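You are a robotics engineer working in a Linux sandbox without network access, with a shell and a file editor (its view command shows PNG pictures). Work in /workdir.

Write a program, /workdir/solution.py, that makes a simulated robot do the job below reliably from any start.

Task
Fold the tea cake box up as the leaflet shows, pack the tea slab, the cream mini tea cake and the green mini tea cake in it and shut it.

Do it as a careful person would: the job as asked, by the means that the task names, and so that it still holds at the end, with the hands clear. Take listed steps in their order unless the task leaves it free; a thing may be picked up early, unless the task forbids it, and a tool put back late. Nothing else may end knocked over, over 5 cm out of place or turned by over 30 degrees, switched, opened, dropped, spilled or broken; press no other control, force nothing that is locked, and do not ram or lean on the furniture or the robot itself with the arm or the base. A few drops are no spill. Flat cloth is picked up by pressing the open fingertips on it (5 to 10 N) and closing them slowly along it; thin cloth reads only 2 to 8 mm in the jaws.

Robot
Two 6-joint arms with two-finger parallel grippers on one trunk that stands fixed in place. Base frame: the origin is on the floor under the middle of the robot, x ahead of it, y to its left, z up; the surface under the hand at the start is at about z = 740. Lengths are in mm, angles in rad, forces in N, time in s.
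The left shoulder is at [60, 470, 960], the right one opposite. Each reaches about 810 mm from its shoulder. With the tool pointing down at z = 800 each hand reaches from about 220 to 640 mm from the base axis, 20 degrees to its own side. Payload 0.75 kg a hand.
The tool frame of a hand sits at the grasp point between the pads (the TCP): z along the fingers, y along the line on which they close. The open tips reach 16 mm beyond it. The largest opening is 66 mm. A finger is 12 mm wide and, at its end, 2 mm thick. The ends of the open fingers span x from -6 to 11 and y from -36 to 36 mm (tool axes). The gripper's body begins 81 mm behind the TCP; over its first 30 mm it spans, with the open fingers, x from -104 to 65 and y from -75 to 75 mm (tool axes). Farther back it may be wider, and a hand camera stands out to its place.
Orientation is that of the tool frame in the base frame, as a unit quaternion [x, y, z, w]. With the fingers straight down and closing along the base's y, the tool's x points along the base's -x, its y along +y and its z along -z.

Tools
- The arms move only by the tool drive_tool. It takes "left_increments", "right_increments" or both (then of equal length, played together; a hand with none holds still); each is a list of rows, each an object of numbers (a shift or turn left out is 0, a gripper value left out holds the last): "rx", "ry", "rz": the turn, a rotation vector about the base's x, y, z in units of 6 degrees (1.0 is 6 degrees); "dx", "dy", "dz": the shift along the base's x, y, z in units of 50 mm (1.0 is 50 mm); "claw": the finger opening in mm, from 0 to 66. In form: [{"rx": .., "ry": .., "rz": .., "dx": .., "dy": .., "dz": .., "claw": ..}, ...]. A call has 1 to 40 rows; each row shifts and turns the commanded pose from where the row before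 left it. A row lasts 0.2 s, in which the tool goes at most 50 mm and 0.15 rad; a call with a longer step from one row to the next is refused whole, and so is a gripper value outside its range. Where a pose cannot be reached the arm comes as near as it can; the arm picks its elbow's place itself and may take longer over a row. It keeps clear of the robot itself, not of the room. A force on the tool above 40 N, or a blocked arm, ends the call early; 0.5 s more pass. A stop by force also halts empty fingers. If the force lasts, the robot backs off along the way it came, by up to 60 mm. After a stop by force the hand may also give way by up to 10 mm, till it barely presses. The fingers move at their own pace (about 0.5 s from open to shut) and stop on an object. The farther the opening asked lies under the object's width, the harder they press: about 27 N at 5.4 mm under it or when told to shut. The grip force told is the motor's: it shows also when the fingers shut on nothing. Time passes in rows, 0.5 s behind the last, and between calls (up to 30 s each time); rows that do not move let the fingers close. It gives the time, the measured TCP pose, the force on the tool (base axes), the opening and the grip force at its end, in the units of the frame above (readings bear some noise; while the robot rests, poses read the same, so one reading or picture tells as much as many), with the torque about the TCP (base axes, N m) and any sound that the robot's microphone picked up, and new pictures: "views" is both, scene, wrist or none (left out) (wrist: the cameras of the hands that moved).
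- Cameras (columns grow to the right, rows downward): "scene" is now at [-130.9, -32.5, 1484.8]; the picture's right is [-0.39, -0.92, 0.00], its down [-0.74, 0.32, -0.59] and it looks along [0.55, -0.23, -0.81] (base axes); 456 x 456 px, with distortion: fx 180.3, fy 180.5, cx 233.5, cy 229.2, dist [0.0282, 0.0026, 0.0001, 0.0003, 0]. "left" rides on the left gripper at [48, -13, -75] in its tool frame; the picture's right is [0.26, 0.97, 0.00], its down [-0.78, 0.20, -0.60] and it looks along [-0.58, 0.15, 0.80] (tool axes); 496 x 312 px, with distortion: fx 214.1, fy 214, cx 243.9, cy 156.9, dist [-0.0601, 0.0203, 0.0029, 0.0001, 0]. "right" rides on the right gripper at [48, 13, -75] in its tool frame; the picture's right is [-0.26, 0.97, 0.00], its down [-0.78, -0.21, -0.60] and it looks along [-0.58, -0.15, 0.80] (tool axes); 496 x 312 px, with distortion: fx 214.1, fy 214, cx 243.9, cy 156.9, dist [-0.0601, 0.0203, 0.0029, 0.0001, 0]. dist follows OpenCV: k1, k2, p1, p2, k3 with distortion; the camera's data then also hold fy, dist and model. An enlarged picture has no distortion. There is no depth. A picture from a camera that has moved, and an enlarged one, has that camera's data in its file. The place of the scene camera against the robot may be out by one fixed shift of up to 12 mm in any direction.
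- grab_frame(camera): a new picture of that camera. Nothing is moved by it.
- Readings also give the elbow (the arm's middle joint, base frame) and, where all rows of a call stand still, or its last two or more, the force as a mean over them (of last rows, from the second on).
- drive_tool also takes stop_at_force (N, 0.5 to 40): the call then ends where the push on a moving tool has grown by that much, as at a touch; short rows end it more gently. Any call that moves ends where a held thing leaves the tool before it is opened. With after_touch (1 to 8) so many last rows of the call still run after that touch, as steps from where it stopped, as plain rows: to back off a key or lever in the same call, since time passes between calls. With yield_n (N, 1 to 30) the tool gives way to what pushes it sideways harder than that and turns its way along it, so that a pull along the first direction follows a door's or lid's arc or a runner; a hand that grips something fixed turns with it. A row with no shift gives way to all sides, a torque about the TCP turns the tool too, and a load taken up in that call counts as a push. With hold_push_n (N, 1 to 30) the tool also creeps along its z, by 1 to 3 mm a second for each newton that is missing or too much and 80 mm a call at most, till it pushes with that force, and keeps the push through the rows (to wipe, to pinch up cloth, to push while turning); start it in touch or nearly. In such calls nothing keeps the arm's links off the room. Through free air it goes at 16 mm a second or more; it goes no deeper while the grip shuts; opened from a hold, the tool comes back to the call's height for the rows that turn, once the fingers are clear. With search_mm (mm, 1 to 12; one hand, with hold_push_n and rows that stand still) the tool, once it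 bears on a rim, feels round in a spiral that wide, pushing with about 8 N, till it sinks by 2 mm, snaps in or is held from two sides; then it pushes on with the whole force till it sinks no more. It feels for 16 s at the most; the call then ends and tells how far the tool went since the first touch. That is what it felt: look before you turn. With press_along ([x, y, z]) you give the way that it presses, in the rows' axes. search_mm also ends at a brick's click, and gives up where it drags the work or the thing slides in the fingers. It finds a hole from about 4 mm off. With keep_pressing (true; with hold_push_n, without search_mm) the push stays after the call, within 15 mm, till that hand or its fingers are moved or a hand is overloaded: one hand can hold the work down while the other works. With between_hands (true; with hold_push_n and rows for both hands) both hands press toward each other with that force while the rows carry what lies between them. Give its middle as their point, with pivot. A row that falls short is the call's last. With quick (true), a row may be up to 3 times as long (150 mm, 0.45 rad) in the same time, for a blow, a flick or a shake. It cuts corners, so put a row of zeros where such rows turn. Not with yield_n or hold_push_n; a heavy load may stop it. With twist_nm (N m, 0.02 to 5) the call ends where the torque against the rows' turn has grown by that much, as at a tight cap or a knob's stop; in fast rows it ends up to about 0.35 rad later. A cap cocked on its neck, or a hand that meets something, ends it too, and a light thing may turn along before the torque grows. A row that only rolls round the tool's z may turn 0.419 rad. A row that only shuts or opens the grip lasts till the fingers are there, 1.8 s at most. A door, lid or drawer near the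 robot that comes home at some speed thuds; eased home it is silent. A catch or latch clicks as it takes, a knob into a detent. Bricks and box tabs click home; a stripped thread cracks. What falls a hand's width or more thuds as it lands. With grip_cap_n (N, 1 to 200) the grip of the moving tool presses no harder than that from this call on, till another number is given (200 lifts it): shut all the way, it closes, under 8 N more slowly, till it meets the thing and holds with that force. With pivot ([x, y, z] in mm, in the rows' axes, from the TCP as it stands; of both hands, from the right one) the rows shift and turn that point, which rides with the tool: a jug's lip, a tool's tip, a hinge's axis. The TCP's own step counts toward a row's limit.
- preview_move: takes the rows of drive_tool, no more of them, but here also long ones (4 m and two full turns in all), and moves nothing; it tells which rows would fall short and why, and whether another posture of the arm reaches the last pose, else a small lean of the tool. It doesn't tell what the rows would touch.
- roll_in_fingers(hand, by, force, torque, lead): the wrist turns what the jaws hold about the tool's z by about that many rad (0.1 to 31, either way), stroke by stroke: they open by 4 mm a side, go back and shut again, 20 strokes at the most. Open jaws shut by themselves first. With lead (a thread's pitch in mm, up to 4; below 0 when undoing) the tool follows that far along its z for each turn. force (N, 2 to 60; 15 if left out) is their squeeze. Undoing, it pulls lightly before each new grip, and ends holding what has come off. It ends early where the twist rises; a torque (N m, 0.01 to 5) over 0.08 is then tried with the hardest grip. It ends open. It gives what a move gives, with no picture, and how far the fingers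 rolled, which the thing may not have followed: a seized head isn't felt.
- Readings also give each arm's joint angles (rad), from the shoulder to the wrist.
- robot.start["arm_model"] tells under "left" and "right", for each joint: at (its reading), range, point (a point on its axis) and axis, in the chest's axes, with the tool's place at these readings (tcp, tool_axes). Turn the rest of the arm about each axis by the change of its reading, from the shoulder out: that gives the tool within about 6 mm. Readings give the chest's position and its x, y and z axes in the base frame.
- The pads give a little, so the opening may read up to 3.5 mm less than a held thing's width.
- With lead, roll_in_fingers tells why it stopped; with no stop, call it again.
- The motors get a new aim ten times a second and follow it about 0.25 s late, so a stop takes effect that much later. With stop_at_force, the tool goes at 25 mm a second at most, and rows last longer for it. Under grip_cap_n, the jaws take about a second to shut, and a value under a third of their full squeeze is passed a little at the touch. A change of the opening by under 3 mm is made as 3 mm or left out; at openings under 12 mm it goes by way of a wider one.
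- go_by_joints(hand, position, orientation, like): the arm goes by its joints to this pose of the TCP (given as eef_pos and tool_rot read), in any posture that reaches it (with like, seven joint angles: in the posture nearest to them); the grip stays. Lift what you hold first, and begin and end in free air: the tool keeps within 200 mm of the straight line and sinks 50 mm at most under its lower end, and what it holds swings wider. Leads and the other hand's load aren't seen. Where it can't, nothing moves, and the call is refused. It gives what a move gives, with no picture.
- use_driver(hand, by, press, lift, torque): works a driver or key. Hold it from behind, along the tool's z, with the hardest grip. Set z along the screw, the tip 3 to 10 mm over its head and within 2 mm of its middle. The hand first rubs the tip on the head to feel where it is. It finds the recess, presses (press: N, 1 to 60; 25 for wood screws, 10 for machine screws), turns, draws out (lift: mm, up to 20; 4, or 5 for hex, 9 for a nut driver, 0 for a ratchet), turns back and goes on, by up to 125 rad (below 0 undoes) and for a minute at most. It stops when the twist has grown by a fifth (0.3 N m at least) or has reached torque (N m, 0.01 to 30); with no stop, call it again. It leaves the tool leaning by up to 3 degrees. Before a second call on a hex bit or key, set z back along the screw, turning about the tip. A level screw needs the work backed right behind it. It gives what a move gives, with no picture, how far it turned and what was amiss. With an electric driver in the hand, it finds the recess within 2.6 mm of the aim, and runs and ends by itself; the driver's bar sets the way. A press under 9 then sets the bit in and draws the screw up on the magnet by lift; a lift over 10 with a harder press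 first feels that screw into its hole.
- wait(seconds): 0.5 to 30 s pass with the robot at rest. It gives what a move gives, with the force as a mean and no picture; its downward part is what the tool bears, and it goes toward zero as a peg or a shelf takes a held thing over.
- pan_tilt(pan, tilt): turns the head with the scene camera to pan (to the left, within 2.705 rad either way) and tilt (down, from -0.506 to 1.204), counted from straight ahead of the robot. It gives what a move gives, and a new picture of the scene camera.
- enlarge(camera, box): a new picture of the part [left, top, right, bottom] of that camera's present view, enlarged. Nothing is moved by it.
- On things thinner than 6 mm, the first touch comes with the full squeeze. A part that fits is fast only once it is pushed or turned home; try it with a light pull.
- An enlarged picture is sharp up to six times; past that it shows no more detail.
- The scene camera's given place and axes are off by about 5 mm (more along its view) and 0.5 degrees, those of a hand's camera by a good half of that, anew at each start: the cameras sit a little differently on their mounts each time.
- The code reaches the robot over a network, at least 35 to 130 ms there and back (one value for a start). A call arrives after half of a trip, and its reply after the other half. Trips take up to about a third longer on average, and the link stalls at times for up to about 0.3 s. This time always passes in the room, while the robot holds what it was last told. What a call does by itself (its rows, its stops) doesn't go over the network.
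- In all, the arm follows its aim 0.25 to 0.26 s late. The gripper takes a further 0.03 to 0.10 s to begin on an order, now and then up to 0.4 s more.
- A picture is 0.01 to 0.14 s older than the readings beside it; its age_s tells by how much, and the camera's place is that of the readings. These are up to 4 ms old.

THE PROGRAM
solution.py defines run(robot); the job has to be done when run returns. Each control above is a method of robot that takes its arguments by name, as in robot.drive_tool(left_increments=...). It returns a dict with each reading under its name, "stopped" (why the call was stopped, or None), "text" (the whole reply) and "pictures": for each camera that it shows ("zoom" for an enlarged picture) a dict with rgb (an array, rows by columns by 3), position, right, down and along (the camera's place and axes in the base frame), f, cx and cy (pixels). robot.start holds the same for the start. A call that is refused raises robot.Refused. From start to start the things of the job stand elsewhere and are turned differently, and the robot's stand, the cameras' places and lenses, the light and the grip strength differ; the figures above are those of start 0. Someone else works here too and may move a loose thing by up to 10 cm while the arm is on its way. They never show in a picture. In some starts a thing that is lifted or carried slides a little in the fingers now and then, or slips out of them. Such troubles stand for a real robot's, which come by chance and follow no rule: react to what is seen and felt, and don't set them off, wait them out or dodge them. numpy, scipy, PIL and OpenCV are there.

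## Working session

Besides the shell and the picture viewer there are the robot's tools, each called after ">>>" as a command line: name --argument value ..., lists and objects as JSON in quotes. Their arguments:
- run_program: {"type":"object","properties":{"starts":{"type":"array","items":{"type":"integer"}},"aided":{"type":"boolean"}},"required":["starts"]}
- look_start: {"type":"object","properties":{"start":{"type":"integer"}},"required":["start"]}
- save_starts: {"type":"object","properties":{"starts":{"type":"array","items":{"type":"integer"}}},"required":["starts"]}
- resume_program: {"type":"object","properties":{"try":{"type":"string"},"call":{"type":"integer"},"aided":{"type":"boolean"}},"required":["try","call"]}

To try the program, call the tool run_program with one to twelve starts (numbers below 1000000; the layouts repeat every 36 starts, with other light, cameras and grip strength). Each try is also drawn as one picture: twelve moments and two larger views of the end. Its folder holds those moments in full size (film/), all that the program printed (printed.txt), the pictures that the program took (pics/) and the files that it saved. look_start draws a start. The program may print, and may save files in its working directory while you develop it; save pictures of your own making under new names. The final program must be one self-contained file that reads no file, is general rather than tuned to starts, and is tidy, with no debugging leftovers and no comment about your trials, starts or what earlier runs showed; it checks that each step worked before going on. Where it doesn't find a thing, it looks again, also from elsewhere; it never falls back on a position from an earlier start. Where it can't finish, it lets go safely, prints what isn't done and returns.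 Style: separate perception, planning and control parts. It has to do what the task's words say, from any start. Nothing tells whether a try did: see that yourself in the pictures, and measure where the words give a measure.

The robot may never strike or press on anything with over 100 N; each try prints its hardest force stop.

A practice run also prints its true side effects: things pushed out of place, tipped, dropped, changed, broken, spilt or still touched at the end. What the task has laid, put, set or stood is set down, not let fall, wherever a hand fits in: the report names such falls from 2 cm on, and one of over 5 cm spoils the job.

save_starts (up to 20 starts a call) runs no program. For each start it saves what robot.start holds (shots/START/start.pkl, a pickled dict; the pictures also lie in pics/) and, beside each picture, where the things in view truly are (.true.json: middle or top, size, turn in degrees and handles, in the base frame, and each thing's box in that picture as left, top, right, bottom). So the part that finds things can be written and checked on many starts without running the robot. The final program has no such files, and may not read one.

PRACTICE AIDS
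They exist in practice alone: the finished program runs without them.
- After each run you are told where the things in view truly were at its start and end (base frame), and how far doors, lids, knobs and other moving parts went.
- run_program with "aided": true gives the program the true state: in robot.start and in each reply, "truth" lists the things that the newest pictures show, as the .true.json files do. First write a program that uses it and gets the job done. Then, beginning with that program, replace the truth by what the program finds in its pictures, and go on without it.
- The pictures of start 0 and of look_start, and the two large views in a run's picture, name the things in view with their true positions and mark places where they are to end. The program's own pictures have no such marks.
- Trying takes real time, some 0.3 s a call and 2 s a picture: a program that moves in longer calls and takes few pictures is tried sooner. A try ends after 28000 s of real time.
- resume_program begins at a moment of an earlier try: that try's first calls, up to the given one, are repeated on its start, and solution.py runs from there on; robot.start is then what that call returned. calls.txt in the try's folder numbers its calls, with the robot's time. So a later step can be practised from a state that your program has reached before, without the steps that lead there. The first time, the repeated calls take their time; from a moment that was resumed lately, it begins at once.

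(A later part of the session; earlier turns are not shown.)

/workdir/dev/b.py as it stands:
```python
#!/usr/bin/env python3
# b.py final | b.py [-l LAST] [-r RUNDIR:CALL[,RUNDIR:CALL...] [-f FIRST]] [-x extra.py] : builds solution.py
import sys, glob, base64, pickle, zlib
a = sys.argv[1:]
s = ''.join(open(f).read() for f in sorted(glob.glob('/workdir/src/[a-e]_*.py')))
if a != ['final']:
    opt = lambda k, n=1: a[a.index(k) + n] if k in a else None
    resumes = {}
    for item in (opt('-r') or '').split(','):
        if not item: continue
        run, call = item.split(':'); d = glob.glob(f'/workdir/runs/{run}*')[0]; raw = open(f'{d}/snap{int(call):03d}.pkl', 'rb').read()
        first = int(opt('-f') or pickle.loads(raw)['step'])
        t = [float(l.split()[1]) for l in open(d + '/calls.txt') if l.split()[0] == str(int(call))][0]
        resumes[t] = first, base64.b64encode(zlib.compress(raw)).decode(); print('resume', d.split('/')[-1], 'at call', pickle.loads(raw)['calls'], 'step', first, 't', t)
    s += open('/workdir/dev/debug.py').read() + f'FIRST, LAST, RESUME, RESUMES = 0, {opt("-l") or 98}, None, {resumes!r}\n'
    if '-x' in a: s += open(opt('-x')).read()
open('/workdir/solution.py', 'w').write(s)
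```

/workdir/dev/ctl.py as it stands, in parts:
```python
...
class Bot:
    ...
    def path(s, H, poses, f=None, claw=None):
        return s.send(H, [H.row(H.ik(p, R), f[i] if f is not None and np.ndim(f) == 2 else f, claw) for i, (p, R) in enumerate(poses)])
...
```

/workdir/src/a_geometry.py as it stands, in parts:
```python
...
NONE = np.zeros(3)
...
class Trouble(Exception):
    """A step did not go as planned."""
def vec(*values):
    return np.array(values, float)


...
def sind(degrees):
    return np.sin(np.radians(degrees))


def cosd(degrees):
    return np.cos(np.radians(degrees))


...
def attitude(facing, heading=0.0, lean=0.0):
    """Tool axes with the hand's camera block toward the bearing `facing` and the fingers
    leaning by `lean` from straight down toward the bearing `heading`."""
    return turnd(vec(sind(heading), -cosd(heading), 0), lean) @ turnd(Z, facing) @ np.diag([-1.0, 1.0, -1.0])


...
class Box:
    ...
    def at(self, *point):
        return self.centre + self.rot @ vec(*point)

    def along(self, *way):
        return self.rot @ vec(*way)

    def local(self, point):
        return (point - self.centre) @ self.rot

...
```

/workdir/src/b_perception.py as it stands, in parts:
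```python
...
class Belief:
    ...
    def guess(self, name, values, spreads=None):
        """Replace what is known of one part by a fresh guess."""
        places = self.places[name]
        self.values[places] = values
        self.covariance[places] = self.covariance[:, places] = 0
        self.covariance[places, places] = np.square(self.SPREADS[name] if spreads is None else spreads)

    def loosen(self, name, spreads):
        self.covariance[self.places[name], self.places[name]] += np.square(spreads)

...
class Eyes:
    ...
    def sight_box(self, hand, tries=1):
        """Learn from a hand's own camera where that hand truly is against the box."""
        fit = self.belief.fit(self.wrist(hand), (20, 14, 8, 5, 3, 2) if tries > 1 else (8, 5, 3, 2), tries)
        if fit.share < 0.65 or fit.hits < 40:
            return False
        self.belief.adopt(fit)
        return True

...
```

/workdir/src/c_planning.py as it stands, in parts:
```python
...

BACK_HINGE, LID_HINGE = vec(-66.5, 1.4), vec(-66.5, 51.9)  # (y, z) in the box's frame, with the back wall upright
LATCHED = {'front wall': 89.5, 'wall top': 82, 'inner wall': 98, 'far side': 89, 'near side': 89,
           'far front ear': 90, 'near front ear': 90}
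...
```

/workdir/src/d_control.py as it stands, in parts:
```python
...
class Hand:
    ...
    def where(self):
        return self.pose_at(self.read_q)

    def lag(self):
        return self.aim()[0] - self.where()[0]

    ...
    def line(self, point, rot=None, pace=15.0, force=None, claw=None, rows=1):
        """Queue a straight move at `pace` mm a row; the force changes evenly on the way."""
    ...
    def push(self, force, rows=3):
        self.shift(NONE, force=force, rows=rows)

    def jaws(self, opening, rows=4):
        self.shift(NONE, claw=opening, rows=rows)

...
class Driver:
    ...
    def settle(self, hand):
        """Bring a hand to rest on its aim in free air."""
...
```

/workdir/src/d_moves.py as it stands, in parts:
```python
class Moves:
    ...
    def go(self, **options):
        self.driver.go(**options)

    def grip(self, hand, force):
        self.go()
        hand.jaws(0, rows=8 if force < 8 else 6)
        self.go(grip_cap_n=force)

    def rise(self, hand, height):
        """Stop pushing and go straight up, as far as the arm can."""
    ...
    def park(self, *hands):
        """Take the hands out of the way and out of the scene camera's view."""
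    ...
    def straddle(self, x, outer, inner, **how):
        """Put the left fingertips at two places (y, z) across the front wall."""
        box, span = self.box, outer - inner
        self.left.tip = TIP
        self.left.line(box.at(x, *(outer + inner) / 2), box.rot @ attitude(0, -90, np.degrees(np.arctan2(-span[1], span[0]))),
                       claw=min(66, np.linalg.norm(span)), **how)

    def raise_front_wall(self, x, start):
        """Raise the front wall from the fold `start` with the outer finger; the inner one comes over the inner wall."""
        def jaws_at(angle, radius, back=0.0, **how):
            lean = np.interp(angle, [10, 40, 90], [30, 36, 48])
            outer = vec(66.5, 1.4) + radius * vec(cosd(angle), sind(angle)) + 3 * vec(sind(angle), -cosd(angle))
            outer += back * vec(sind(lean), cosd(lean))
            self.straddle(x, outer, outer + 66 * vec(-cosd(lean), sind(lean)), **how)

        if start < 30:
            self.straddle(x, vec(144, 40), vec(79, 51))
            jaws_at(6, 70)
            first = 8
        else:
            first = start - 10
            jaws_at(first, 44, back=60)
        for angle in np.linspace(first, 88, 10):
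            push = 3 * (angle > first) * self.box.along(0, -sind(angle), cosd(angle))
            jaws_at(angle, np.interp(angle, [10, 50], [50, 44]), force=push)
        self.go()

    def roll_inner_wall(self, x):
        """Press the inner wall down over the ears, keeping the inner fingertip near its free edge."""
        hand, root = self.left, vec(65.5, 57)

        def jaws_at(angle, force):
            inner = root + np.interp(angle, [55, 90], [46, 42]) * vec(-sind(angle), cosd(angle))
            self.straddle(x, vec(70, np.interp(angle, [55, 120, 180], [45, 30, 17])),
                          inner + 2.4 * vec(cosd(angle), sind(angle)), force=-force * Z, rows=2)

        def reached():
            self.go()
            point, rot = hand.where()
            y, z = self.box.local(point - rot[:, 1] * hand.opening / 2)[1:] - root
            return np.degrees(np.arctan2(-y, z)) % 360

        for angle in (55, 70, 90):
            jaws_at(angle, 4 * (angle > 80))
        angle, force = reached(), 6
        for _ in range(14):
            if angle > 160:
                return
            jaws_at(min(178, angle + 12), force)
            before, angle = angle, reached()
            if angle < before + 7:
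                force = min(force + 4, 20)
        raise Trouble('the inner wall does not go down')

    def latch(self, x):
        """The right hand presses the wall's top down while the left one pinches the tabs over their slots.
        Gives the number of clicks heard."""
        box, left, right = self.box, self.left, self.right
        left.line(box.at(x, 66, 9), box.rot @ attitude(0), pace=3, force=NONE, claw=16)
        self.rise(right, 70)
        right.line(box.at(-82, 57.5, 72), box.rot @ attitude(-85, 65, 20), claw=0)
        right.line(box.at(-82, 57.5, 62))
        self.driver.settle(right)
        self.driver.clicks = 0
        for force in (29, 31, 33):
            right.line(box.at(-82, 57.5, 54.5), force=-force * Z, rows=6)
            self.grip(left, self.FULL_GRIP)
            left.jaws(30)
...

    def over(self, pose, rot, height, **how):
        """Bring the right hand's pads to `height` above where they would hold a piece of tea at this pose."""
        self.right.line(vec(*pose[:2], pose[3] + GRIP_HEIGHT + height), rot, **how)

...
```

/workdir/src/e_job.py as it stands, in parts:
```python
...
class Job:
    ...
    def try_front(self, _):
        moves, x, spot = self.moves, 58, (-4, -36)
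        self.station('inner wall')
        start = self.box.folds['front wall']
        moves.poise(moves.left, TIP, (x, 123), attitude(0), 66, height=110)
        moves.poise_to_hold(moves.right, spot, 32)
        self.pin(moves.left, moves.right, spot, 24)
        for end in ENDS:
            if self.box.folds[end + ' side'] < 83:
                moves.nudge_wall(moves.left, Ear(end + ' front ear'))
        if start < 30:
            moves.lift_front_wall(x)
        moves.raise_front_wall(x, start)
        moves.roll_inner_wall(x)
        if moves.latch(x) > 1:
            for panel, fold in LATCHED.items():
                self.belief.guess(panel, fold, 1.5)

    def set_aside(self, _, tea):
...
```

```bash
cd /workdir; cat src/a_geometry.py
```

```text
"""Fold the tea cake box, pack the tea slab and the two mini tea cakes in it, and shut it.

Lengths are in mm and forces in N. Joint angles are in rad; bearings, leans and folds are in degrees.
The file has five parts: geometry, perception, planning, control, and the job itself.
"""
import copy
import itertools
import re
from collections import namedtuple

import cv2
import numpy as np
from scipy.ndimage import map_coordinates
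from scipy.spatial.transform import Rotation

# ---------------------------------------------------------------------------------------------------------------------
# Geometry: the arms, the box and the tea
# ---------------------------------------------------------------------------------------------------------------------

X, Y, Z = np.eye(3)
NONE = np.zeros(3)
TABLE = 740.0
CARD = 2.8
SIDES = {'left': 1, 'right': -1}
ENDS = {'far': 1, 'near': -1}
TIP, HEEL, PADS = np.array([(3, 0, 16), (-1.5, 0, 16), (3, 0, 14)])  # points of the fingers' end, in the tool frame


class Trouble(Exception):
    """A step did not go as planned."""


def vec(*values):
    return np.array(values, float)


def unit(v):
    return np.asarray(v, float) / (np.linalg.norm(v, axis=-1, keepdims=True) + 1e-9)


def sind(degrees):
    return np.sin(np.radians(degrees))


def cosd(degrees):
    return np.cos(np.radians(degrees))


def wrapped(degrees, period=360):
    return (degrees + period / 2) % period - period / 2


def turn(axis, angle):
    """Rotation matrix for `angle` (rad) about a unit axis."""
    return from_rotvec(np.multiply(axis, angle))


def turnd(axis, degrees):
    return turn(axis, np.radians(degrees))


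def rotvec(matrix):
    return Rotation.from_matrix(matrix).as_rotvec()


def from_rotvec(vector):
    return cv2.Rodrigues(np.array(vector, float))[0]


def attitude(facing, heading=0.0, lean=0.0):
    """Tool axes with the hand's camera block toward the bearing `facing` and the fingers
    leaning by `lean` from straight down toward the bearing `heading`."""
    return turnd(vec(sind(heading), -cosd(heading), 0), lean) @ turnd(Z, facing) @ np.diag([-1.0, 1.0, -1.0])


class Arm:
    """Kinematics of one six-joint arm.

    `errors` are six joint offsets, then a shift and a turn of the whole arm about its shoulder:
    what lies between the pose that the motors tell and the pose that the hand truly has.
    """

    LIMITS = np.array([[-3.054, 3.054], [-1.815, 1.221], [0.035, 3.106],
                       [-3.054, 3.054], [-1.832, 2.199], [-3.054, 3.054]])
    UPPER, CROOK, FORE, HAND = 300.0, 59.55, 300.0, 199.7
    EXACT = np.zeros(12)

    def __init__(self, side):
        self.side = side
        self.shoulder = vec(60, 470 * side, 960)
        elbow = self.shoulder + vec(self.CROOK, 0, self.UPPER)
        wrist = elbow + self.FORE * Z
        self.points = np.array([self.shoulder, self.shoulder, elbow, wrist, wrist, wrist])
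        self.axes = np.array([-side * Z, Y, Y, -side * Z, Y, -side * Z])
        self.tcp = wrist + self.HAND * Z

    def chain(self, q):
        """TCP position, tool axes, and each joint's point and axis."""
        rot, shift, points, axes = np.eye(3), NONE, [], []
        for point, axis, angle in zip(self.points, self.axes, q):
            points.append(rot @ point + shift)
            axes.append(rot @ axis)
            step = turn(axis, angle)
            rot, shift = rot @ step, shift + rot @ (point - step @ point)
        return rot @ self.tcp + shift, rot, np.array(points), np.array(axes)

    def forward(self, q, errors=EXACT):
        position, rot = self.chain(q + errors[:6])[:2]
        tilt = from_rotvec(errors[9:12])
        return self.shoulder + errors[6:9] + tilt @ (position - self.shoulder), tilt @ rot

    def inverse(self, position, rot, near=None, errors=EXACT):
        """Joint angles for a pose, and the room (rad) that is left to the nearest joint limit."""
        tilt = from_rotvec(errors[9:12])
        rot = tilt.T @ rot
        wrist = tilt.T @ (position - self.shoulder - errors[6:9]) - rot[:, 2] * self.HAND
        upper, crook = np.hypot(self.CROOK, self.UPPER), np.arctan2(self.CROOK, self.UPPER)
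        bend = np.arccos(np.clip((wrist @ wrist - upper ** 2 - self.FORE ** 2) / (2 * upper * self.FORE), -1, 1))
        waist = -self.side * np.arctan2(wrist[1], wrist[0])
        lift = (np.arctan2(np.hypot(*wrist[:2]), wrist[2]) - crook
                - np.arctan2(self.FORE * np.sin(bend), upper + self.FORE * np.cos(bend)))
        m = (turn(self.axes[0], waist) @ turn(Y, lift + bend + crook)).T @ rot
        q = vec(waist, lift, bend + crook, -self.side * np.arctan2(m[1, 2], m[0, 2]),
                np.arccos(np.clip(m[2, 2], -1, 1)), -self.side * np.arctan2(m[2, 1], -m[2, 0]))
        flipped = wrapped(q * vec(1, 1, 1, 1, -1, 1) + np.pi * vec(0, 0, 0, 1, 0, 1), 2 * np.pi)
        if near is not None and abs(flipped - near).sum() < abs(q - near).sum():
            q = flipped
        q = q - errors[:6]
        return q, min((q - self.LIMITS[:, 0]).min(), (self.LIMITS[:, 1] - q).min(), (bend - 0.15) / 2)

    def torques(self, q, force, point):
        """Joint torques (N m) that make the tool push with `force` at `point`."""
        points, axes = self.chain(q)[2:]
        return np.cross(axes, point - points) @ force / 1000

    def sag(self, q):
        """How far the arm's weight bends the joints past their aim."""
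        upper = (self.CROOK * np.cos(q[1]) + self.UPPER * np.sin(q[1])) / self.FORE
        fore = np.sin(q[1] + q[2])
        return vec(0, 21.4 * upper + 7.9 * fore, 11.8 * fore, 0, 0, 0) / 1000


def hand_blocks(side, opening):
    """The room that a hand takes up, in its tool frame: rail, camera block, wrist, small camera and fingers."""
    blocks = [(-20, 30, -75, 75, -104, -75), (-116, -38, -22, 22, -138, -93), (-40, 36, -36, 36, -225, -104),
              (36, 64, -13 * side - 12, -13 * side + 12, -94, -70)]
    half = opening / 2
    for x0, x1, inner, outer, z0, z1 in ((-4, 9, 0, 6, 6, 16), (-10, 13, 1, 12, -8, 6), (-18, 17, 3, 20, -30, -8),
                                         (-27, 24, 5, 27, -75, -30)):
        blocks += [(x0, x1, half + inner, half + outer, z0, z1), (x0, x1, -half - outer, -half - inner, z0, z1)]
    return np.reshape(blocks, (-1, 3, 2))


def hand_gap(blocks, position, rot, points):
    """Least distance from a hand with its TCP at this pose to the points; below zero where they are inside it."""
    local = ((points - position) @ rot)[:, None]
    over = np.maximum(blocks[..., 0] - local, local - blocks[..., 1])
    return (np.linalg.norm(np.maximum(over, 0), axis=2) + np.minimum(over.max(2), 0)).min(initial=1e3)


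def both_halves(half):
    return half + [(-x, y) for x, y in half[::-1]]


def blank_panels():
    """The flat blank: each panel's parent, a point on its crease, the way it extends, and its outline.
    The origin is the middle of the floor; the front wall lies toward +y and the lid toward -y."""
    panels = {
        'floor': (None, (0, 0), (0, 1), both_halves([(96.5, -66.5), (96.5, 66.5)])),
        'front wall': ('floor', (0, 66.5), (0, 1), both_halves([(97.7, 66.5), (97.7, 117.5)])),
        'wall top': ('front wall', (0, 117.5), (0, 1), both_halves([(94.3, 117.5), (94.3, 123.5)])),
        'inner wall': ('wall top', (0, 123.5), (0, 1),
                       both_halves([(94.3, 123.5), (91.3, 172), (71, 172), (69.5, 175), (37.5, 175), (36, 172)])),
        'back wall': ('floor', (0, -66.5), (0, -1), both_halves([(97.2, -117), (97.2, -66.5)])),
        'lid': ('back wall', (0, -117), (0, -1), both_halves([(92.7, -240), (92.7, -117)])),
        'flap': ('lid', (0, -240), (0, -1), both_halves([(75.5, -281), (87.5, -240)]))}
    for end, sign in ENDS.items():
        for name, parent, (x, y), (u, v), outline in (
                ('side', 'floor', (96.5, 0), (1, 0), [(96.5, -64), (147, -64), (147, 64), (96.5, 64)]),
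                ('front ear', end + ' side', (0, 63), (0, 1),
                 [(100.5, 63), (145.3, 63), (145.3, 104.5), (135.5, 124), (100.5, 124)]),
                ('back ear', end + ' side', (0, -63), (0, -1),
                 [(100.5, -120.5), (135.5, -120.5), (145.3, -101), (145.3, -63), (100.5, -63)]),
                ('wing', 'lid', (92.7, 0), (1, 0),
                 [(92.7, -233), (134.5, -216.5), (134.5, -169), (126, -153.5), (117, -140.5), (109.5, -131.5),
                  (100.3, -125.5), (92.7, -123.5)])):
            outline = [(sign * a, b) for a, b in outline][::sign]
            panels[f'{end} {name}'] = parent, (sign * x, y), (sign * u, v), outline
    return panels


PANELS = blank_panels()
NAMES = list(PANELS)
SLOTS = [[(x, 58.2), (x, 63), (x + 37, 63), (x + 37, 58.2)] for x in (-72, 35)]
SHEET_MIDDLE = vec(160, 300)


def blank_sheet():
    """The flat blank drawn at two pixels a mm, each panel in the shade of its number."""
    sheet = np.full((1000, 640), -1, np.int16)
    for number, outline in [*enumerate(panel[3] for panel in PANELS.values()), *((-1, slot) for slot in SLOTS)]:
        cv2.fillPoly(sheet, [np.int32((outline + SHEET_MIDDLE) * 2)], number)
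    return sheet


class Box:
    """The tea cake box: where it stands on the table (x, y, yaw) and how far each crease is folded."""

    SHEET = blank_sheet()

    def __init__(self, pose, folds):
        self.pose, self.folds = vec(*pose), dict(zip(NAMES, folds))
        self.centre, self.rot = vec(*pose[:2], TABLE), turnd(Z, pose[2])
        frames = {None: (self.rot, self.centre)}
        for name, (parent, crease, way, _) in PANELS.items():
            rot, shift = frames[parent]
            fold, pivot = turnd(vec(way[1], -way[0], 0), self.folds[name]), vec(*crease, CARD / 2)
            frames[name] = rot @ fold, shift + rot @ (pivot - fold @ pivot)
        self.rots, self.shifts = (np.array([frames[name][k] for name in NAMES]) for k in (0, 1))

    def at(self, *point):
        return self.centre + self.rot @ vec(*point)

    def along(self, *way):
        return self.rot @ vec(*way)

    def local(self, point):
        return (point - self.centre) @ self.rot

    def turned(self, panels, ways):
        return np.einsum('nij,nj->ni', self.rots[panels], ways)

    def placed(self, panels, points):
        """Where points of the flat blank, each on the panel of the given number, are now."""
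        return self.turned(panels, points) + self.shifts[panels]

    def depth(self, origin, rays):
        """How far along each ray the card lies, or infinity."""
        depth = np.full(rays.shape[:-1], np.inf)
        for number, (rot, shift) in enumerate(zip(self.rots, self.shifts)):
            start, ways = (origin - shift) @ rot, rays @ rot + 1e-9
            for face in (0, CARD / 2, CARD):
                far = (face - start[2]) / ways[..., 2]
                cell = np.clip((start[:2] + far[..., None] * ways[..., :2] + SHEET_MIDDLE) * 2 + 0.5, 0, (639, 999))
                hit = (self.SHEET[cell[..., 1].astype(int), cell[..., 0].astype(int)] == number) & (far > 0)
                depth = np.where(hit, np.minimum(depth, far), depth)
        return depth


def dotted(outline, spacing):
    """Points at even steps along a closed outline, and the outline's direction at each."""
    points, ways = [], []
    for a, b in zip(np.array(outline, float), np.roll(outline, -1, 0)):
        count = int(np.linalg.norm(b - a) / spacing + 0.3)
        points += [a + (b - a) * (k + 0.5) / count for k in range(count)]
        ways += [unit(b - a)] * count
    return np.array(points), np.array(ways)


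def blank_edges():
    """Points on all edges of the blank: panel number, place, direction, and whether the edge is a cut one."""
    outlines = [*enumerate(panel[3] for panel in PANELS.values()), *((0, slot) for slot in SLOTS)]
    dots = [(number, *dotted(outline, 4)) for number, outline in outlines]
    panels = np.concatenate([[number] * len(points) for number, points, _ in dots])
    points, ways = (np.vstack([dot[k] for dot in dots]) for k in (1, 2))
    beyond = np.int32((points + 1.2 * ways[:, ::-1] * (1, -1) + SHEET_MIDDLE) * 2 + 0.5)
    cut = Box.SHEET[beyond[:, 1], beyond[:, 0]] < 0
    return panels, np.c_[points, [CARD / 2] * len(points)], np.c_[ways, [0] * len(ways)], cut


EDGE_PANELS, EDGE_POINTS, EDGE_WAYS, EDGE_CUT = blank_edges()


class Tea:
    """A piece of tea, with its pose (x, y, yaw, height of its underside) and the level that it was put down on."""

    HEIGHT = 20.5

    def __init__(self, name):
        self.name, self.round, self.pose, self.level = name, 'cake' in name, None, TABLE
        self.width = 56 if self.round else 46
        outline = np.array([(28 * cosd(a), 28 * sind(a)) for a in range(0, 360, 15)] if self.round
                           else [(49.7, -22.7), (49.7, 22.7), (-49.7, 22.7), (-49.7, -22.7)])
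        profile = ((0.94, 0), (1, 2.5), (1, 16.5), (0.87, 21)) if self.round else ((1, 0.3), (1, 19.5))
        self.corners = np.array([(x, y, z) for scale, z in profile for x, y in outline * scale])
        self.rim = np.array([(x, y, self.HEIGHT) for x, y in dotted(outline, 7)[0]])

    @staticmethod
    def placed(pose, points):
        return points @ turnd(Z, pose[2]).T + vec(pose[0], pose[1], pose[3])
```

```bash
cd /workdir; cat src/b_perception.py
```

```text
# ---------------------------------------------------------------------------------------------------------------------
# Perception
# ---------------------------------------------------------------------------------------------------------------------

class Camera:
    """Where a picture was taken from, and through what lens."""

    def __init__(self, picture):
        self.size = vec(*picture['rgb'].shape[1::-1])
        self.position = vec(*picture['position'])
        self.axes = Rotation.from_matrix(np.transpose([picture[key] for key in ('right', 'down', 'along')])).as_matrix()
        self.focal = vec(picture['f'], picture.get('fy') or picture['f'])
        self.middle = vec(picture['cx'], picture['cy'])
        self.dist = np.zeros(5) if picture.get('dist') is None else vec(*picture['dist'])

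    def carried(self, old, new):
        """The camera after the frame that it rides on has gone from the pose `old` to `new`."""
        other, rot = copy.copy(self), new[1] @ old[1].T
        other.position, other.axes = new[0] + rot @ (self.position - old[0]), rot @ self.axes
        return other

    def nudged(self, errors, pivot):
        return self.carried((pivot, np.eye(3)), (pivot + errors[:3], from_rotvec(errors[3:])))

    def project(self, points):
        local = (points - self.position) @ self.axes
        x, y = np.moveaxis(local[..., :2] / np.maximum(local[..., 2:], 5), -1, 0)
        k1, k2, p1, p2, k3 = self.dist
        r2 = np.minimum(x * x + y * y, 3)
        scale = 1 + r2 * (k1 + r2 * (k2 + r2 * k3))
        bent = np.stack([x * scale + 2 * p1 * x * y + p2 * (r2 + 2 * x * x),
                         y * scale + 2 * p2 * x * y + p1 * (r2 + 2 * y * y)], -1)
        return np.clip(bent * self.focal + self.middle, -1e4, 1e4)

    def rays(self, pixels):
        bent = (pixels - self.middle) / self.focal
        flat = cv2.undistortPoints(bent.reshape(-1, 1, 2), np.eye(3), self.dist).reshape(bent.shape)
        return unit(np.concatenate([flat, np.ones_like(flat[..., :1])], -1)) @ self.axes.T


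def sample(image, pixels, outside=0.0):
    return map_coordinates(image, [pixels[..., 1], pixels[..., 0]], order=1, cval=outside)


def square(size):
    return np.ones((size, size), np.uint8)


class Picture:
    """A picture taken apart into hues that shadows leave alone, the dashed cut edges of the card,
    and the places that the black robot hides."""

    def __init__(self, picture):
        self.camera = Camera(picture)
        red, green, blue = cv2.split(cv2.GaussianBlur(np.float32(picture['rgb']), (0, 0), 0.6))
        self.light = red + green + blue
        self.warm = (red - blue) / (red + blue + 40)
        self.green = (2 * green - red - blue) / (2 * green + red + blue + 80)
        shade = np.log(self.light + 90)
        self.dashes = cv2.GaussianBlur(abs(shade - cv2.medianBlur(shade, 5)), (0, 0), 1.2)
        black = (self.light < 0.42 * np.percentile(self.light, 90)) & (self.warm < 0.16)
        self.hidden = np.float32(cv2.dilate(cv2.morphologyEx(np.uint8(black), cv2.MORPH_OPEN, square(7)), square(7)))

    def shows(self, pixels):
        return sample(self.hidden, pixels, 1.0) < 0.5

    def drop(self, field, pixels, normals):
        return sample(field, pixels - normals) - sample(field, pixels + normals)


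class BoxOutline:
    """The edges of the box that a camera can make out: its silhouette, and cut edges that face the camera."""

    def __init__(self, camera, box, panel=None):
        chosen = np.ones_like(EDGE_CUT) if panel is None else EDGE_PANELS == NAMES.index(panel)
        panels, points, ways = EDGE_PANELS[chosen], EDGE_POINTS[chosen], EDGE_WAYS[chosen]
        outward = np.cross(ways, Z)
        places = box.placed(panels, points)
        pixels = camera.project(places)
        along, out, up = (camera.project(box.placed(panels, points + way)) - pixels
                          for way in (ways, outward, Z * CARD / 2))
        normals = unit(along)[:, ::-1] * (1, -1)
        normals *= np.sign((out * normals).sum(1))[:, None]
        bulge = (up * normals).sum(1)
        brink = pixels + abs(bulge)[:, None] * normals
        inside, free, beyond = np.isinf(box.depth(camera.position, camera.rays(brink + vec(-1.5, 2, 4.5)[:, None, None] * normals)))
        views = places - camera.position
        nearest = box.depth(camera.position, unit(views))
        facing = -(box.turned(panels, outward) * unit(views)).sum(1)
        silhouette = free & beyond & ~inside & (nearest > np.linalg.norm(views, axis=1) - 30)
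        rim = (EDGE_CUT[chosen] & ~free & (facing > 0.5) & (abs(bulge) > 0.7) & (places[:, 2] > TABLE + 8)
               & (nearest > np.linalg.norm(views, axis=1) - 4))
        keep = (silhouette | rim) & (np.linalg.norm(along, axis=1) > 0.2)
        points = points + (silhouette * np.sign(bulge))[:, None] * Z * CARD / 2
        self.panels, self.points, self.normals, self.rim = panels[keep], points[keep], normals[keep], rim[keep]

    def pixels(self, camera, box):
        return camera.project(box.placed(self.panels, self.points))

    def strength(self, picture, probes):
        """How much the picture looks like this edge at each probe; 1 is a clear edge."""
        drop = picture.drop(picture.warm, probes, self.normals[:, None]) / 0.14
        return np.where(self.rim[:, None], sample(picture.dashes, probes) / 0.12, np.maximum(drop, -0.6 * drop))

    def support(self, picture, camera, box, reach):
        """Grows with each point that has an edge within `reach` pixels, and falls with each that has none."""
        pixels = self.pixels(camera, box)
        probes = pixels[:, None] + np.arange(-reach, reach + 0.1)[:, None] * self.normals[:, None]
        return (np.clip(self.strength(picture, probes).max(1), 0, 1) - 0.4) @ picture.shows(pixels)


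class TeaOutline:
    """The silhouette of a piece of tea."""

    def __init__(self, tea, camera, pose):
        flat = camera.project(tea.placed(pose, tea.corners))
        hull = cv2.convexHull(np.float32(flat), returnPoints=False).ravel()
        self.points, ways = dotted(tea.corners[hull], 4)
        along = camera.project(tea.placed(pose, self.points + ways)) - self.pixels(camera, pose)
        self.normals = unit(along)[:, ::-1] * (1, -1)

    def pixels(self, camera, pose):
        return camera.project(Tea.placed(pose, self.points))

    def strength(self, picture, probes):
        drops = [picture.drop(hue, probes, 1.5 * self.normals[:, None]) for hue in (picture.warm, picture.green)]
        return np.hypot(*drops) / 0.08


class Fit:
    """Draws a model's outline onto the edges in a picture, starting from a Gaussian guess at the model's values.

    `scene(values)` gives a camera and a thing, and `outline(camera, thing)` the edges that should show.
    """

    def __init__(self, picture, scene, outline, mean, covariance, reaches, free=None, start=None):
        root, count = np.linalg.cholesky(covariance), len(mean)
        nudges = np.diag(np.sqrt(np.diag(covariance)) / 100)
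        away = np.zeros(count) if start is None else start
        for reach in reaches:
            values = mean + root @ away
            edges = outline(*scene(values))
            pixels = edges.pixels(*scene(values))
            slopes = np.zeros((len(pixels), count))
            for k in range(count) if free is None else free:
                slopes[:, k] = ((edges.pixels(*scene(values + nudges[k])) - pixels) * edges.normals).sum(1) / nudges[k, k]
            slopes = slopes @ root
            offsets, found = self.search(picture, edges, pixels, reach)
            change = np.zeros(count)
            for _ in range(5):
                misses = offsets - slopes @ change
                weights = found / (1 + (misses / max(reach / 4, 0.7)) ** 2) / max(reach / 2, 1.5) ** 2
                sureness = slopes.T @ (slopes * weights[:, None]) + np.eye(count)
                change = np.linalg.solve(sureness, slopes.T @ (offsets * weights) - away)
            away = away + change
        self.values, self.covariance = mean + root @ away, root @ np.linalg.inv(sureness) @ root.T
        self.hits = (found & (abs(misses) < 1.5)).sum()
        self.share = self.hits / max(picture.shows(pixels).sum(), 1)
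        self.merit = self.hits * (1 + self.share) - away @ away / 2

    @staticmethod
    def search(picture, edges, pixels, reach):
        """How far along its normal the best edge lies from each point, and whether there is one."""
        steps = np.arange(-reach, reach + 0.1, 0.5)
        probes = pixels[:, None] + steps[:, None] * edges.normals[:, None]
        strengths = edges.strength(picture, probes) * picture.shows(probes)
        best = (np.minimum(strengths, 1) * (1 - 0.4 * abs(steps) / reach) + 0.3 * strengths).argmax(1)
        near = np.clip(best[:, None] + np.arange(-2, 3), 0, len(steps) - 1)
        weights = np.maximum(np.take_along_axis(strengths, near, 1), 1e-3) ** 4
        return (steps[near] * weights).sum(1) / weights.sum(1), weights[:, 2] > 0.35 ** 4


class Belief:
    """What the pictures have shown so far: one Gaussian over the errors of the arms and cameras and the box's state."""

    ARM = [0.012] * 3 + [0.04] * 3 + [4] * 3 + [0.01] * 3 + [3] * 3 + [0.006] * 3
    SPREADS = {'left': ARM, 'right': ARM, 'scene': [9] * 3 + [0.01] * 3, 'shake': [0.4] * 3 + [0.002] * 3,
               'pose': [10, 10, 4], **{name: [0.01] for name in NAMES}}

    def __init__(self):
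        owners = np.array([name for name, spreads in self.SPREADS.items() for _ in spreads])
        self.places = {name: np.flatnonzero(owners == name) for name in self.SPREADS}
        self.values = np.zeros(len(owners))
        self.covariance = np.diag(np.concatenate(list(self.SPREADS.values())) ** 2.0)

    def __getitem__(self, name):
        return self.values[self.places[name]]

    def guess(self, name, values, spreads=None):
        """Replace what is known of one part by a fresh guess."""
        places = self.places[name]
        self.values[places] = values
        self.covariance[places] = self.covariance[:, places] = 0
        self.covariance[places, places] = np.square(self.SPREADS[name] if spreads is None else spreads)

    def loosen(self, name, spreads):
        self.covariance[self.places[name], self.places[name]] += np.square(spreads)

    def box(self, values=None):
        values = self.values if values is None else values
        return Box(values[self.places['pose']], values[-len(NAMES):])

    def camera(self, shot, values=None):
        """The true place of the camera that took a shot."""
        values = self.values if values is None else values
        camera, errors = shot.picture.camera, values[self.places[shot.source]]
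        if shot.source == 'scene':
            camera = camera.nudged(errors, camera.position)
        else:
            told, true = shot.arm.forward(shot.q), shot.arm.forward(shot.q, errors)
            camera = camera.carried(told, true)
            camera = camera.nudged(np.r_[true[1] @ errors[12:15], true[1] @ errors[15:]], camera.position)
        aimed_at = camera.position + camera.axes[:, 2] * (camera.position[2] - TABLE)
        return camera.nudged(values[self.places['shake']], aimed_at)

    def fit(self, shot, reaches, tries=1):
        """The best of some fits of the box's outline to a shot."""
        self.guess('shake', 0)
        loose = [name for name in NAMES if self.covariance[self.places[name], self.places[name]] > 0.01]
        free = np.concatenate([self.places[name] for name in (shot.source, 'shake', 'pose', *loose)])
        chance, fits = np.random.default_rng(0), []
        while len(fits) < tries and sum(fit.share > 0.85 for fit in fits) < 2:
            fits.append(Fit(shot.picture, lambda values: (self.camera(shot, values), self.box(values)), BoxOutline,
                            self.values, self.covariance, reaches, free,
                            chance.normal(size=len(self.values)) * 0.7 * bool(fits)))
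        return max(fits, key=lambda fit: fit.merit)

    def adopt(self, fit):
        self.values, self.covariance = fit.values.copy(), (fit.covariance + fit.covariance.T) / 2
        self.guess('shake', 0)

    def scan(self, shots, panel, angles):
        """Take up the angle at which a panel's own edges match some shots best; in doubt, the one expected."""
        views = [(shot.picture, self.camera(shot), 1.5 if shot.source == 'scene' else 3) for shot in shots]
        values, merits = self.values.copy(), []
        for angle in angles:
            values[self.places[panel]] = angle
            box = self.box(values)
            merits.append(sum(BoxOutline(camera, box, panel).support(picture, camera, box, reach)
                              for picture, camera, reach in views))
        surprise = np.minimum(abs(angles - self[panel]) / 6, 4)
        self.guess(panel, angles[np.argmax(merits - surprise)], 4)


class Shot:
    """A picture, with the camera that took it and, for a hand's camera, the joint angles of its arm."""

    def __init__(self, picture, source, arm=None, q=None):
        self.picture, self.source, self.arm, self.q = Picture(picture), source, arm, q


class TopView:
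    """A shot laid out on a level plane, as a map of square cells."""

    CELL = 4
    GRID = np.stack(np.meshgrid(np.arange(120, 780, CELL), np.arange(-620, 560, CELL), indexing='ij'), -1)

    def __init__(self, shot, camera, height):
        self.camera, self.points = camera, np.dstack([self.GRID, np.full(self.GRID.shape[:2], TABLE + height)])
        pixels = camera.project(self.points)
        self.shown = shot.picture.shows(pixels)
        warm, green = sample(shot.picture.warm, pixels), sample(shot.picture.green, pixels)
        middle = self.shown & (abs(self.GRID[..., 0] - 420) < 110)
        bare = middle & (warm <= np.percentile(warm[middle], 40))
        self.warm, self.green = warm - np.median(warm[bare]), green - np.median(green[bare])

    def looks_like(self, name):
        if name == 'tea slab':
            return self.green < -0.07
        if name == 'green cake':
            return self.green > 0.06
        low, high = (0.035, 0.17) if name == 'cream cake' else (0.12, 0.36)
        return (self.warm > low) & (self.warm < high) & (abs(self.green) < 0.07)

    def match(self, name, shape, yaws):
        """Where a shape, centred in its array, best covers what has the hue of `name`: the pose and a mark up to 1."""
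        evidence = np.float32(2 * self.looks_like(name) - 1) * self.shown
        shape, best = np.float32(shape), []
        stencil = 2 * shape - cv2.dilate(shape, square(7))
        for yaw in yaws:
            spin = cv2.getRotationMatrix2D((len(shape) // 2,) * 2, float(yaw), 1)
            marks = cv2.filter2D(evidence, -1, cv2.warpAffine(stencil, spin, stencil.shape), borderType=cv2.BORDER_CONSTANT)
            marks = (marks + stencil.clip(max=0).sum()) / shape.sum()
            best.append((marks.max(), *self.GRID[np.unravel_index(marks.argmax(), marks.shape)], yaw))
        mark, *pose = max(best)
        return vec(*pose), mark

    def patch(self, radius):
        """A square of cells about the origin."""
        steps = np.arange(-radius, radius + 1) * self.CELL
        return np.stack(np.meshgrid(steps, steps, 0, indexing='ij'), -1)[:, :, 0]

    def find_box(self, box):
        rays = unit(box.centre + self.patch(78) @ box.rot.T - self.camera.position)
        return self.match('card', np.isfinite(box.depth(self.camera.position, rays)), range(-180, 180, 4))

    def find_tea(self, tea):
        x, y, _ = np.moveaxis(self.patch(18), -1, 0)
        shape = np.hypot(x, y) < 29 if tea.round else (abs(x) < 51) & (abs(y) < 25)
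        return self.match(tea.name, shape, [0] if tea.round else range(-90, 90, 6))

    def not_table(self, box, teas):
        """The cells that are neither bare table nor covered by the things of the job."""
        known = np.isfinite(box.depth(self.camera.position, unit(self.points - self.camera.position)))
        for tea in teas:
            known |= np.linalg.norm(self.GRID - tea.pose[:2], axis=-1) < (40 if tea.round else 62)
        known = cv2.dilate(np.uint8(known), square(5))
        odd = (cv2.GaussianBlur(self.warm, (0, 0), 1) > 0.03) | (~self.shown & (self.GRID[..., 0] < 320))
        return self.GRID[cv2.morphologyEx(np.uint8(odd & (known == 0)), cv2.MORPH_OPEN, square(4)) > 0]


class Eyes:
    """Takes the pictures and keeps the belief and the poses of the tea up to date."""

    GAZES = ((0.0, 0.95), (0.25, 1.1), (-0.25, 0.85))

    def __init__(self, robot, belief):
        self.robot, self.belief = robot, belief
        self.gaze(0)

    def gaze(self, number):
        pan, tilt = self.GAZES[number]
        self.head = Camera(self.robot.pan_tilt(pan=pan, tilt=tilt)['pictures']['scene'])

    def scene(self, point, radius):
        """An enlarged shot of what lies within `radius` of a point."""
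        half = self.head.focal[0] * radius / ((point - self.head.position) @ self.head.axes[:, 2])
        middle = np.clip(self.head.project(point), half + 1, self.head.size - half - 1)
        corners = [int(value) for value in (*middle - half, *middle + half)]
        return Shot(self.robot.enlarge(camera='scene', box=corners)['pictures']['zoom'], 'scene')

    def wrist(self, hand):
        return Shot(self.robot.grab_frame(camera=hand.name)['pictures'][hand.name], hand.name, hand.arm, hand.read_q)

    def survey(self, height=0.0):
        shot = self.scene(vec(380, -30, TABLE), 620)
        return TopView(shot, self.belief.camera(shot), height)

    def search(self, name, find):
        """Look over the whole table until `find` succeeds, if need be with the head turned elsewhere."""
        for number in range(len(self.GAZES)):
            if number:
                self.gaze(number)
            found = find()
            if number:
                self.gaze(0)
            if found:
                return
        raise Trouble(f'the {name} is not to be seen')

    def find_box(self, panels=(), close_ups=()):
        def find():
            self.belief.guess('pose', self.survey().find_box(self.belief.box())[0])
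            return self.track_box(panels, close_ups, tries=4)
        self.search('box', find)

    def track_box(self, panels=(), close_ups=(), tries=1):
        """Fit the box near where it is believed to be, and measure the folds of `panels` afresh.
        From one side alone a standing panel can look like a flat one; close-ups tell them apart."""
        belief = copy.deepcopy(self.belief)
        belief.loosen('pose', (4, 4, 1.5))
        shut = belief['back wall'] > 60
        shot = self.scene(belief.box().at(0, 0 if shut else -50, 20), 150 if shut else 265)
        fit = belief.fit(shot, (14, 8, 5, 3, 2), tries)
        if panels:
            belief.values = fit.values
            for panel in panels:
                belief.scan([shot, *close_ups], panel, np.arange(-60 if 'ear' in panel else -9, 125, 3))
            fit = belief.fit(shot, (5, 3, 2))
        if fit.share < 0.6 or fit.hits < 60:
            return False
        self.belief.adopt(fit)
        return True

    def sight_box(self, hand, tries=1):
        """Learn from a hand's own camera where that hand truly is against the box."""
        fit = self.belief.fit(self.wrist(hand), (20, 14, 8, 5, 3, 2) if tries > 1 else (8, 5, 3, 2), tries)
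        if fit.share < 0.65 or fit.hits < 40:
            return False
        self.belief.adopt(fit)
        return True

    def find_tea(self, *teas):
        missing = list(teas)

        def find():
            view = self.survey(14)
            for tea in list(missing):
                pose, mark = view.find_tea(tea)
                if mark > 0 and self.spot_tea(tea, pose, TABLE):
                    missing.remove(tea)
            return not missing
        self.search(' or the '.join(tea.name for tea in teas), find)

    def refind_tea(self, *teas):
        """Make sure that pieces of tea still lie where they did, and search for those that do not."""
        lost = [tea for tea in teas if not self.spot_tea(tea, tea.pose[:3], tea.level)]
        if lost:
            self.find_tea(*lost)

    def spot_tea(self, tea, pose, level):
        tea.pose = vec(*pose, level)
        return self.track_tea(tea, self.scene(vec(*pose[:2], level), 130))

    def track_tea(self, tea, shot, spreads=(5, 5, 5, 1)):
        """Fit a piece of tea near where it is believed to be."""
        camera, chance = self.belief.camera(shot), np.random.default_rng(0)
        fit = max((Fit(shot.picture, lambda pose: (camera, pose), lambda *scene: TeaOutline(tea, *scene), tea.pose,
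                       np.diag(np.square(spreads)), (16, 10, 6, 3, 2), start=chance.normal(size=4) * bool(k))
                   for k in range(10)), key=lambda fit: fit.merit)
        if fit.share < 0.6 or fit.hits < 12:
            return False
        tea.pose = fit.values
        return True
```

```bash
cd /workdir; cp -r src /tmp/src_056; python3 - <<'EOF'
import sys; sys.path.insert(0,'dev'); from sub import sub
s=open('src/d_moves.py').read()
a=s.index('    def roll_inner_wall'); b=s.index('    def over(self, pose')
s=s[:a]+'''    def roll_inner_wall(self, x):
        """Press the inner wall down over the ears. The front wall comes upright only once the inner wall slopes down;
        any sooner, it would drag the ears inward, where they prop the inner wall up."""
        hand = self.left

        def wall_at(angle):
            fold = np.interp(angle, [90, 105, 120, 135], [77, 82, 86, 89])
            return vec(cosd(fold), sind(fold))

        def jaws_at(angle, force):
            wall, way = wall_at(angle), vec(-sind(angle), cosd(angle))
            outer = FRONT_HINGE + np.interp(angle, [55, 120, 180], [44, 29, 16]) * wall + vec(3.2, 0)
            inner = FRONT_HINGE + 55.5 * wall - vec(1, 0) + 41 * way + 2.4 * vec(way[1], -way[0])
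            self.straddle(x, outer, inner, force=self.box.along(0, np.interp(angle, [70, 120], [-3, 0]), -force), rows=2)

        def reached(aim):
            self.go()
            point, rot = hand.where()
            y, z = self.box.local(point - rot[:, 1] * hand.opening / 2)[1:] - FRONT_HINGE - 55.5 * wall_at(aim)
            return np.degrees(np.arctan2(-y, z)) % 360

        for angle in (55, 70, 90):
            jaws_at(angle, 3 * (angle > 80))
        angle, force = reached(90), 5
        for _ in range(14):
            if angle > 160:
                return
            aim = min(178, angle + 12)
            jaws_at(aim, force)
            before, angle = angle, reached(aim)
            if angle < before + 7:
                force = min(force + 2.5, 13)
        raise Trouble('the inner wall does not go down')

    def pinch_front(self, x):
        """Squeeze the foot of the inner wall against the front wall, and poise the other hand over their top."""
        box, left, right = self.box, self.left, self.right
        left.line(box.at(x, 66, 9), box.rot @ attitude(0), pace=3, force=NONE, claw=16)
        self.grip(left, self.FULL_GRIP)
        self.rise(right, 72)
        right.line(box.at(-82, 58, 72), box.rot @ attitude(-85, 65, 20), claw=0)
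        self.go()

    def latch(self):
        """The right hand presses the wall's top down while the left one lets the tabs slide over their slots.
        Gives the number of clicks heard."""
        box, left, right = self.box, self.left, self.right
        right.line(box.at(-82, 58, 62))
        self.driver.settle(right)
        self.driver.clicks = 0
        for force in (29, 31, 33):
            right.line(box.at(-82, 58, 54.5), force=-force * Z, rows=6)
            self.grip(left, self.FULL_GRIP)
            if right.lag()[2] > 10:
                raise Trouble('the fingertip slipped off the front wall')
            left.jaws(30)
            self.go()
            if self.driver.clicks > 1:
                break
        right.push(NONE)
        left.jaws(60)
        self.park(right)
        return self.driver.clicks

'''+s[b:]
open('src/d_moves.py','w').write(s)
sub('src/d_moves.py',("np.linspace(first, 88, 10)","np.linspace(first, 81, 10)"),("outer = vec(66.5, 1.4) + radius","outer = FRONT_HINGE + radius"))
sub('src/c_planning.py',("BACK_HINGE, LID_HINGE = vec(-66.5, 1.4), vec(-66.5, 51.9)  # (y, z) in the box's frame, with the back wall upright",
"FRONT_HINGE, BACK_HINGE, LID_HINGE = vec(66.5, 1.4), vec(-66.5, 1.4), vec(-66.5, 51.9)  # (y, z) on the shut box"))
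sub('src/e_job.py',("        if moves.latch(x) > 1:\n            for panel, fold in LATCHED.items():\n                self.belief.guess(panel, fold, 1.5)\n",
"""        moves.pinch_front(x)
        for panel, fold in LATCHED.items():
            self.belief.guess(panel, fold, 1.5)
        self.belief.loosen('pose', (3, 3, 1.5))
        self.eyes.sight_box(moves.right)
        moves.latch()
"""))
EOF
python3 dev/b.py -l 9 -r 056_start1:241,056_start5:198,056_start8:225
```

```text
resume 056_start1 at call 241 step 9 t 569.5
resume 056_start5 at call 198 step 9 t 488.7
resume 056_start8 at call 225 step 9 t 560.8
```

>>> resume_program --try "056_start1" --call 241 --aided true

```text
start 1: the program ran to its end; ended at 762 s after 88 calls; force stops 1, the hardest at 41 N; side effects: none; picture: runs/057_start1/film.png
truly, at the start (base frame, mm): tea cake box middle [455.0, 257.0, 741.0], turned 142.0 degrees; tea slab middle [436.0, -70.0, 750.0], turned 70.0 degrees; tea cake box inside top [454.0, 256.0, 743.0], turned 142.0 degrees; mini tea cake middle [320.0, -108.0, 750.0], turned -62.0 degrees; mini tea cake middle [542.0, -185.0, 750.0], turned -139.0 degrees; tea cake box lid flap middle [294.0, 52.0, 741.0], turned to 0.0 degrees (shut 90.0, open 0.0); tea cake box left lid wing middle [430.0, 46.0, 741.0], turned to 0.0 degrees (shut 90.0, open 0.0); tea cake box lid middle [345.0, 117.0, 741.0], turned to -0.0 degrees (shut 90.0, open 0.0); tea cake box right lid wing middle [256.0, 183.0, 741.0], turned to 0.0 degrees (shut 90.0, open 0.0); tea cake box back wall middle [398.0, 185.0, 741.0], turned to -0.0 degrees (shut 90.0, open 0.0); tea cake box left back ear middle [494.0, 110.0, 741.0], turned to 0.0 degrees (shut 90.0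, open 0.0); tea cake box right back ear middle [303.0, 260.0, 741.0], turned to 0.0 degrees (shut 90.0, open 0.0); tea cake box right side middle [359.0, 332.0, 741.0], turned to 0.0 degrees (shut 90.0, open 0.0); tea cake box left side middle [550.0, 182.0, 741.0], turned to 0.0 degrees (shut 90.0, open 0.0); tea cake box front wall middle [511.0, 329.0, 741.0], turned to -0.0 degrees (shut 90.0, open 0.0); tea cake box right front ear middle [416.0, 405.0, 741.0], turned to -0.0 degrees (shut 90.0, open 0.0)
truly, at the end (base frame, mm): tea cake box middle [370.0, 356.0, 742.0], turned -82.0 degrees; tea slab middle [430.0, -404.0, 750.0], turned -179.0 degrees; tea cake box inside top [372.0, 356.0, 743.0], turned -82.0 degrees; mini tea cake middle [338.0, -306.0, 750.0], turned -62.0 degrees; mini tea cake middle [517.0, -306.0, 750.0], turned -139.0 degrees; tea cake box inner wall middle [294.0, 345.0, 794.0], turned to 75.9 degrees (shut 90.0, open 0.0); tea cake box left front ear middle [292.0, 417.0, 771.0], turned to 80.5 degrees (shut 90.0, open 0.0); tea cake box wall top middle [271.0, 341.0, 783.0], turned to 35.1 degrees (shut 90.0, open 0.0); tea cake box left side middle [356.0, 455.0, 766.0], turned to 81.0 degrees (shut 90.0, open 0.0); tea cake box left back ear middle [421.0, 437.0, 771.0], turned to 92.8 degrees (shut 90.0, open 0.0); tea cake box front wall middle [288.0, 344.0, 760.0], turned to 48.6 degrees (shut 90.0, open 0.0); tea cake box right front ear middle [313.0, 276.0, 770.0], turned to 81.0 degrees (shut 90.0, open 0.0); tea cake box right back ear middle [441.0, 293.0, 770.0], turned to 94.5 degrees (shut 90.0, open 0.0); tea cake box right side middle [384.0, 257.0, 766.0], turned to 83.0 degrees (shut 90.0, open 0.0); blue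 sample tube middle [478.0, -560.0, 803.0], turned -90.0 degrees; tea cake box back wall middle [461.0, 369.0, 741.0], turned to -0.0 degrees (shut 90.0, open 0.0)
truly, parts that move: tea cake box lid flap turns from 90 (shut) to 0 (open) degrees: 0 at the start, 0 to 0.2 on the way, 0.2 at the end; tea cake box left lid wing turns from 90 (shut) to 0 (open) degrees: 0 at the start, 0 to 0.3 on the way, 0.3 at the end; tea cake box lid turns from 90 (shut) to 0 (open) degrees: -0 at the start, -0.2 to 1.5 on the way, 1.5 at the end; tea cake box right lid wing turns from 90 (shut) to 0 (open) degrees: 0 at the start, 0 to 1.2 on the way, 1.2 at the end; tea cake box back wall turns from 90 (shut) to 0 (open) degrees: -0 at the start, -0.5 to 1.6 on the way, -0 at the end; tea cake box left back ear turns from 90 (shut) to 0 (open) degrees: 0 at the start, -31.5 to 172 on the way, 92.8 at the end; tea cake box right back ear turns from 90 (shut) to 0 (open) degrees: 0 at the start, -68.1 to 172 on the way, 94.5 at the end; tea cake box right side turns from 90 (shut) to 0 (open) degrees: 0 at the start, 0 to 159.1 on the way, 83 at the end
267 TROUBLE the inner wall does not go down
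311 STOP stopped in row 2 (right hand): the force on the tool passed its limit at 41 N (the readings are from after the
311 TROUBLE a move was cut short (stopped in row 2 (right hand): the force on the tool passed its limit at 41 N (the readings are from after the stop); the commanded pose is now the measured one)
328 TROUBLE the box is not to be seen
Stopped, because the box is not to be seen. Not done: roll the front wall over the ears
329 end t=762 fw=90 top=82 inn=98 bw=0 lid=0 flap=0 FS=89 Ffe=90 Fbe=94 Fw=0 NS=89 Nfe=90 Nbe=97 Nw=0
```

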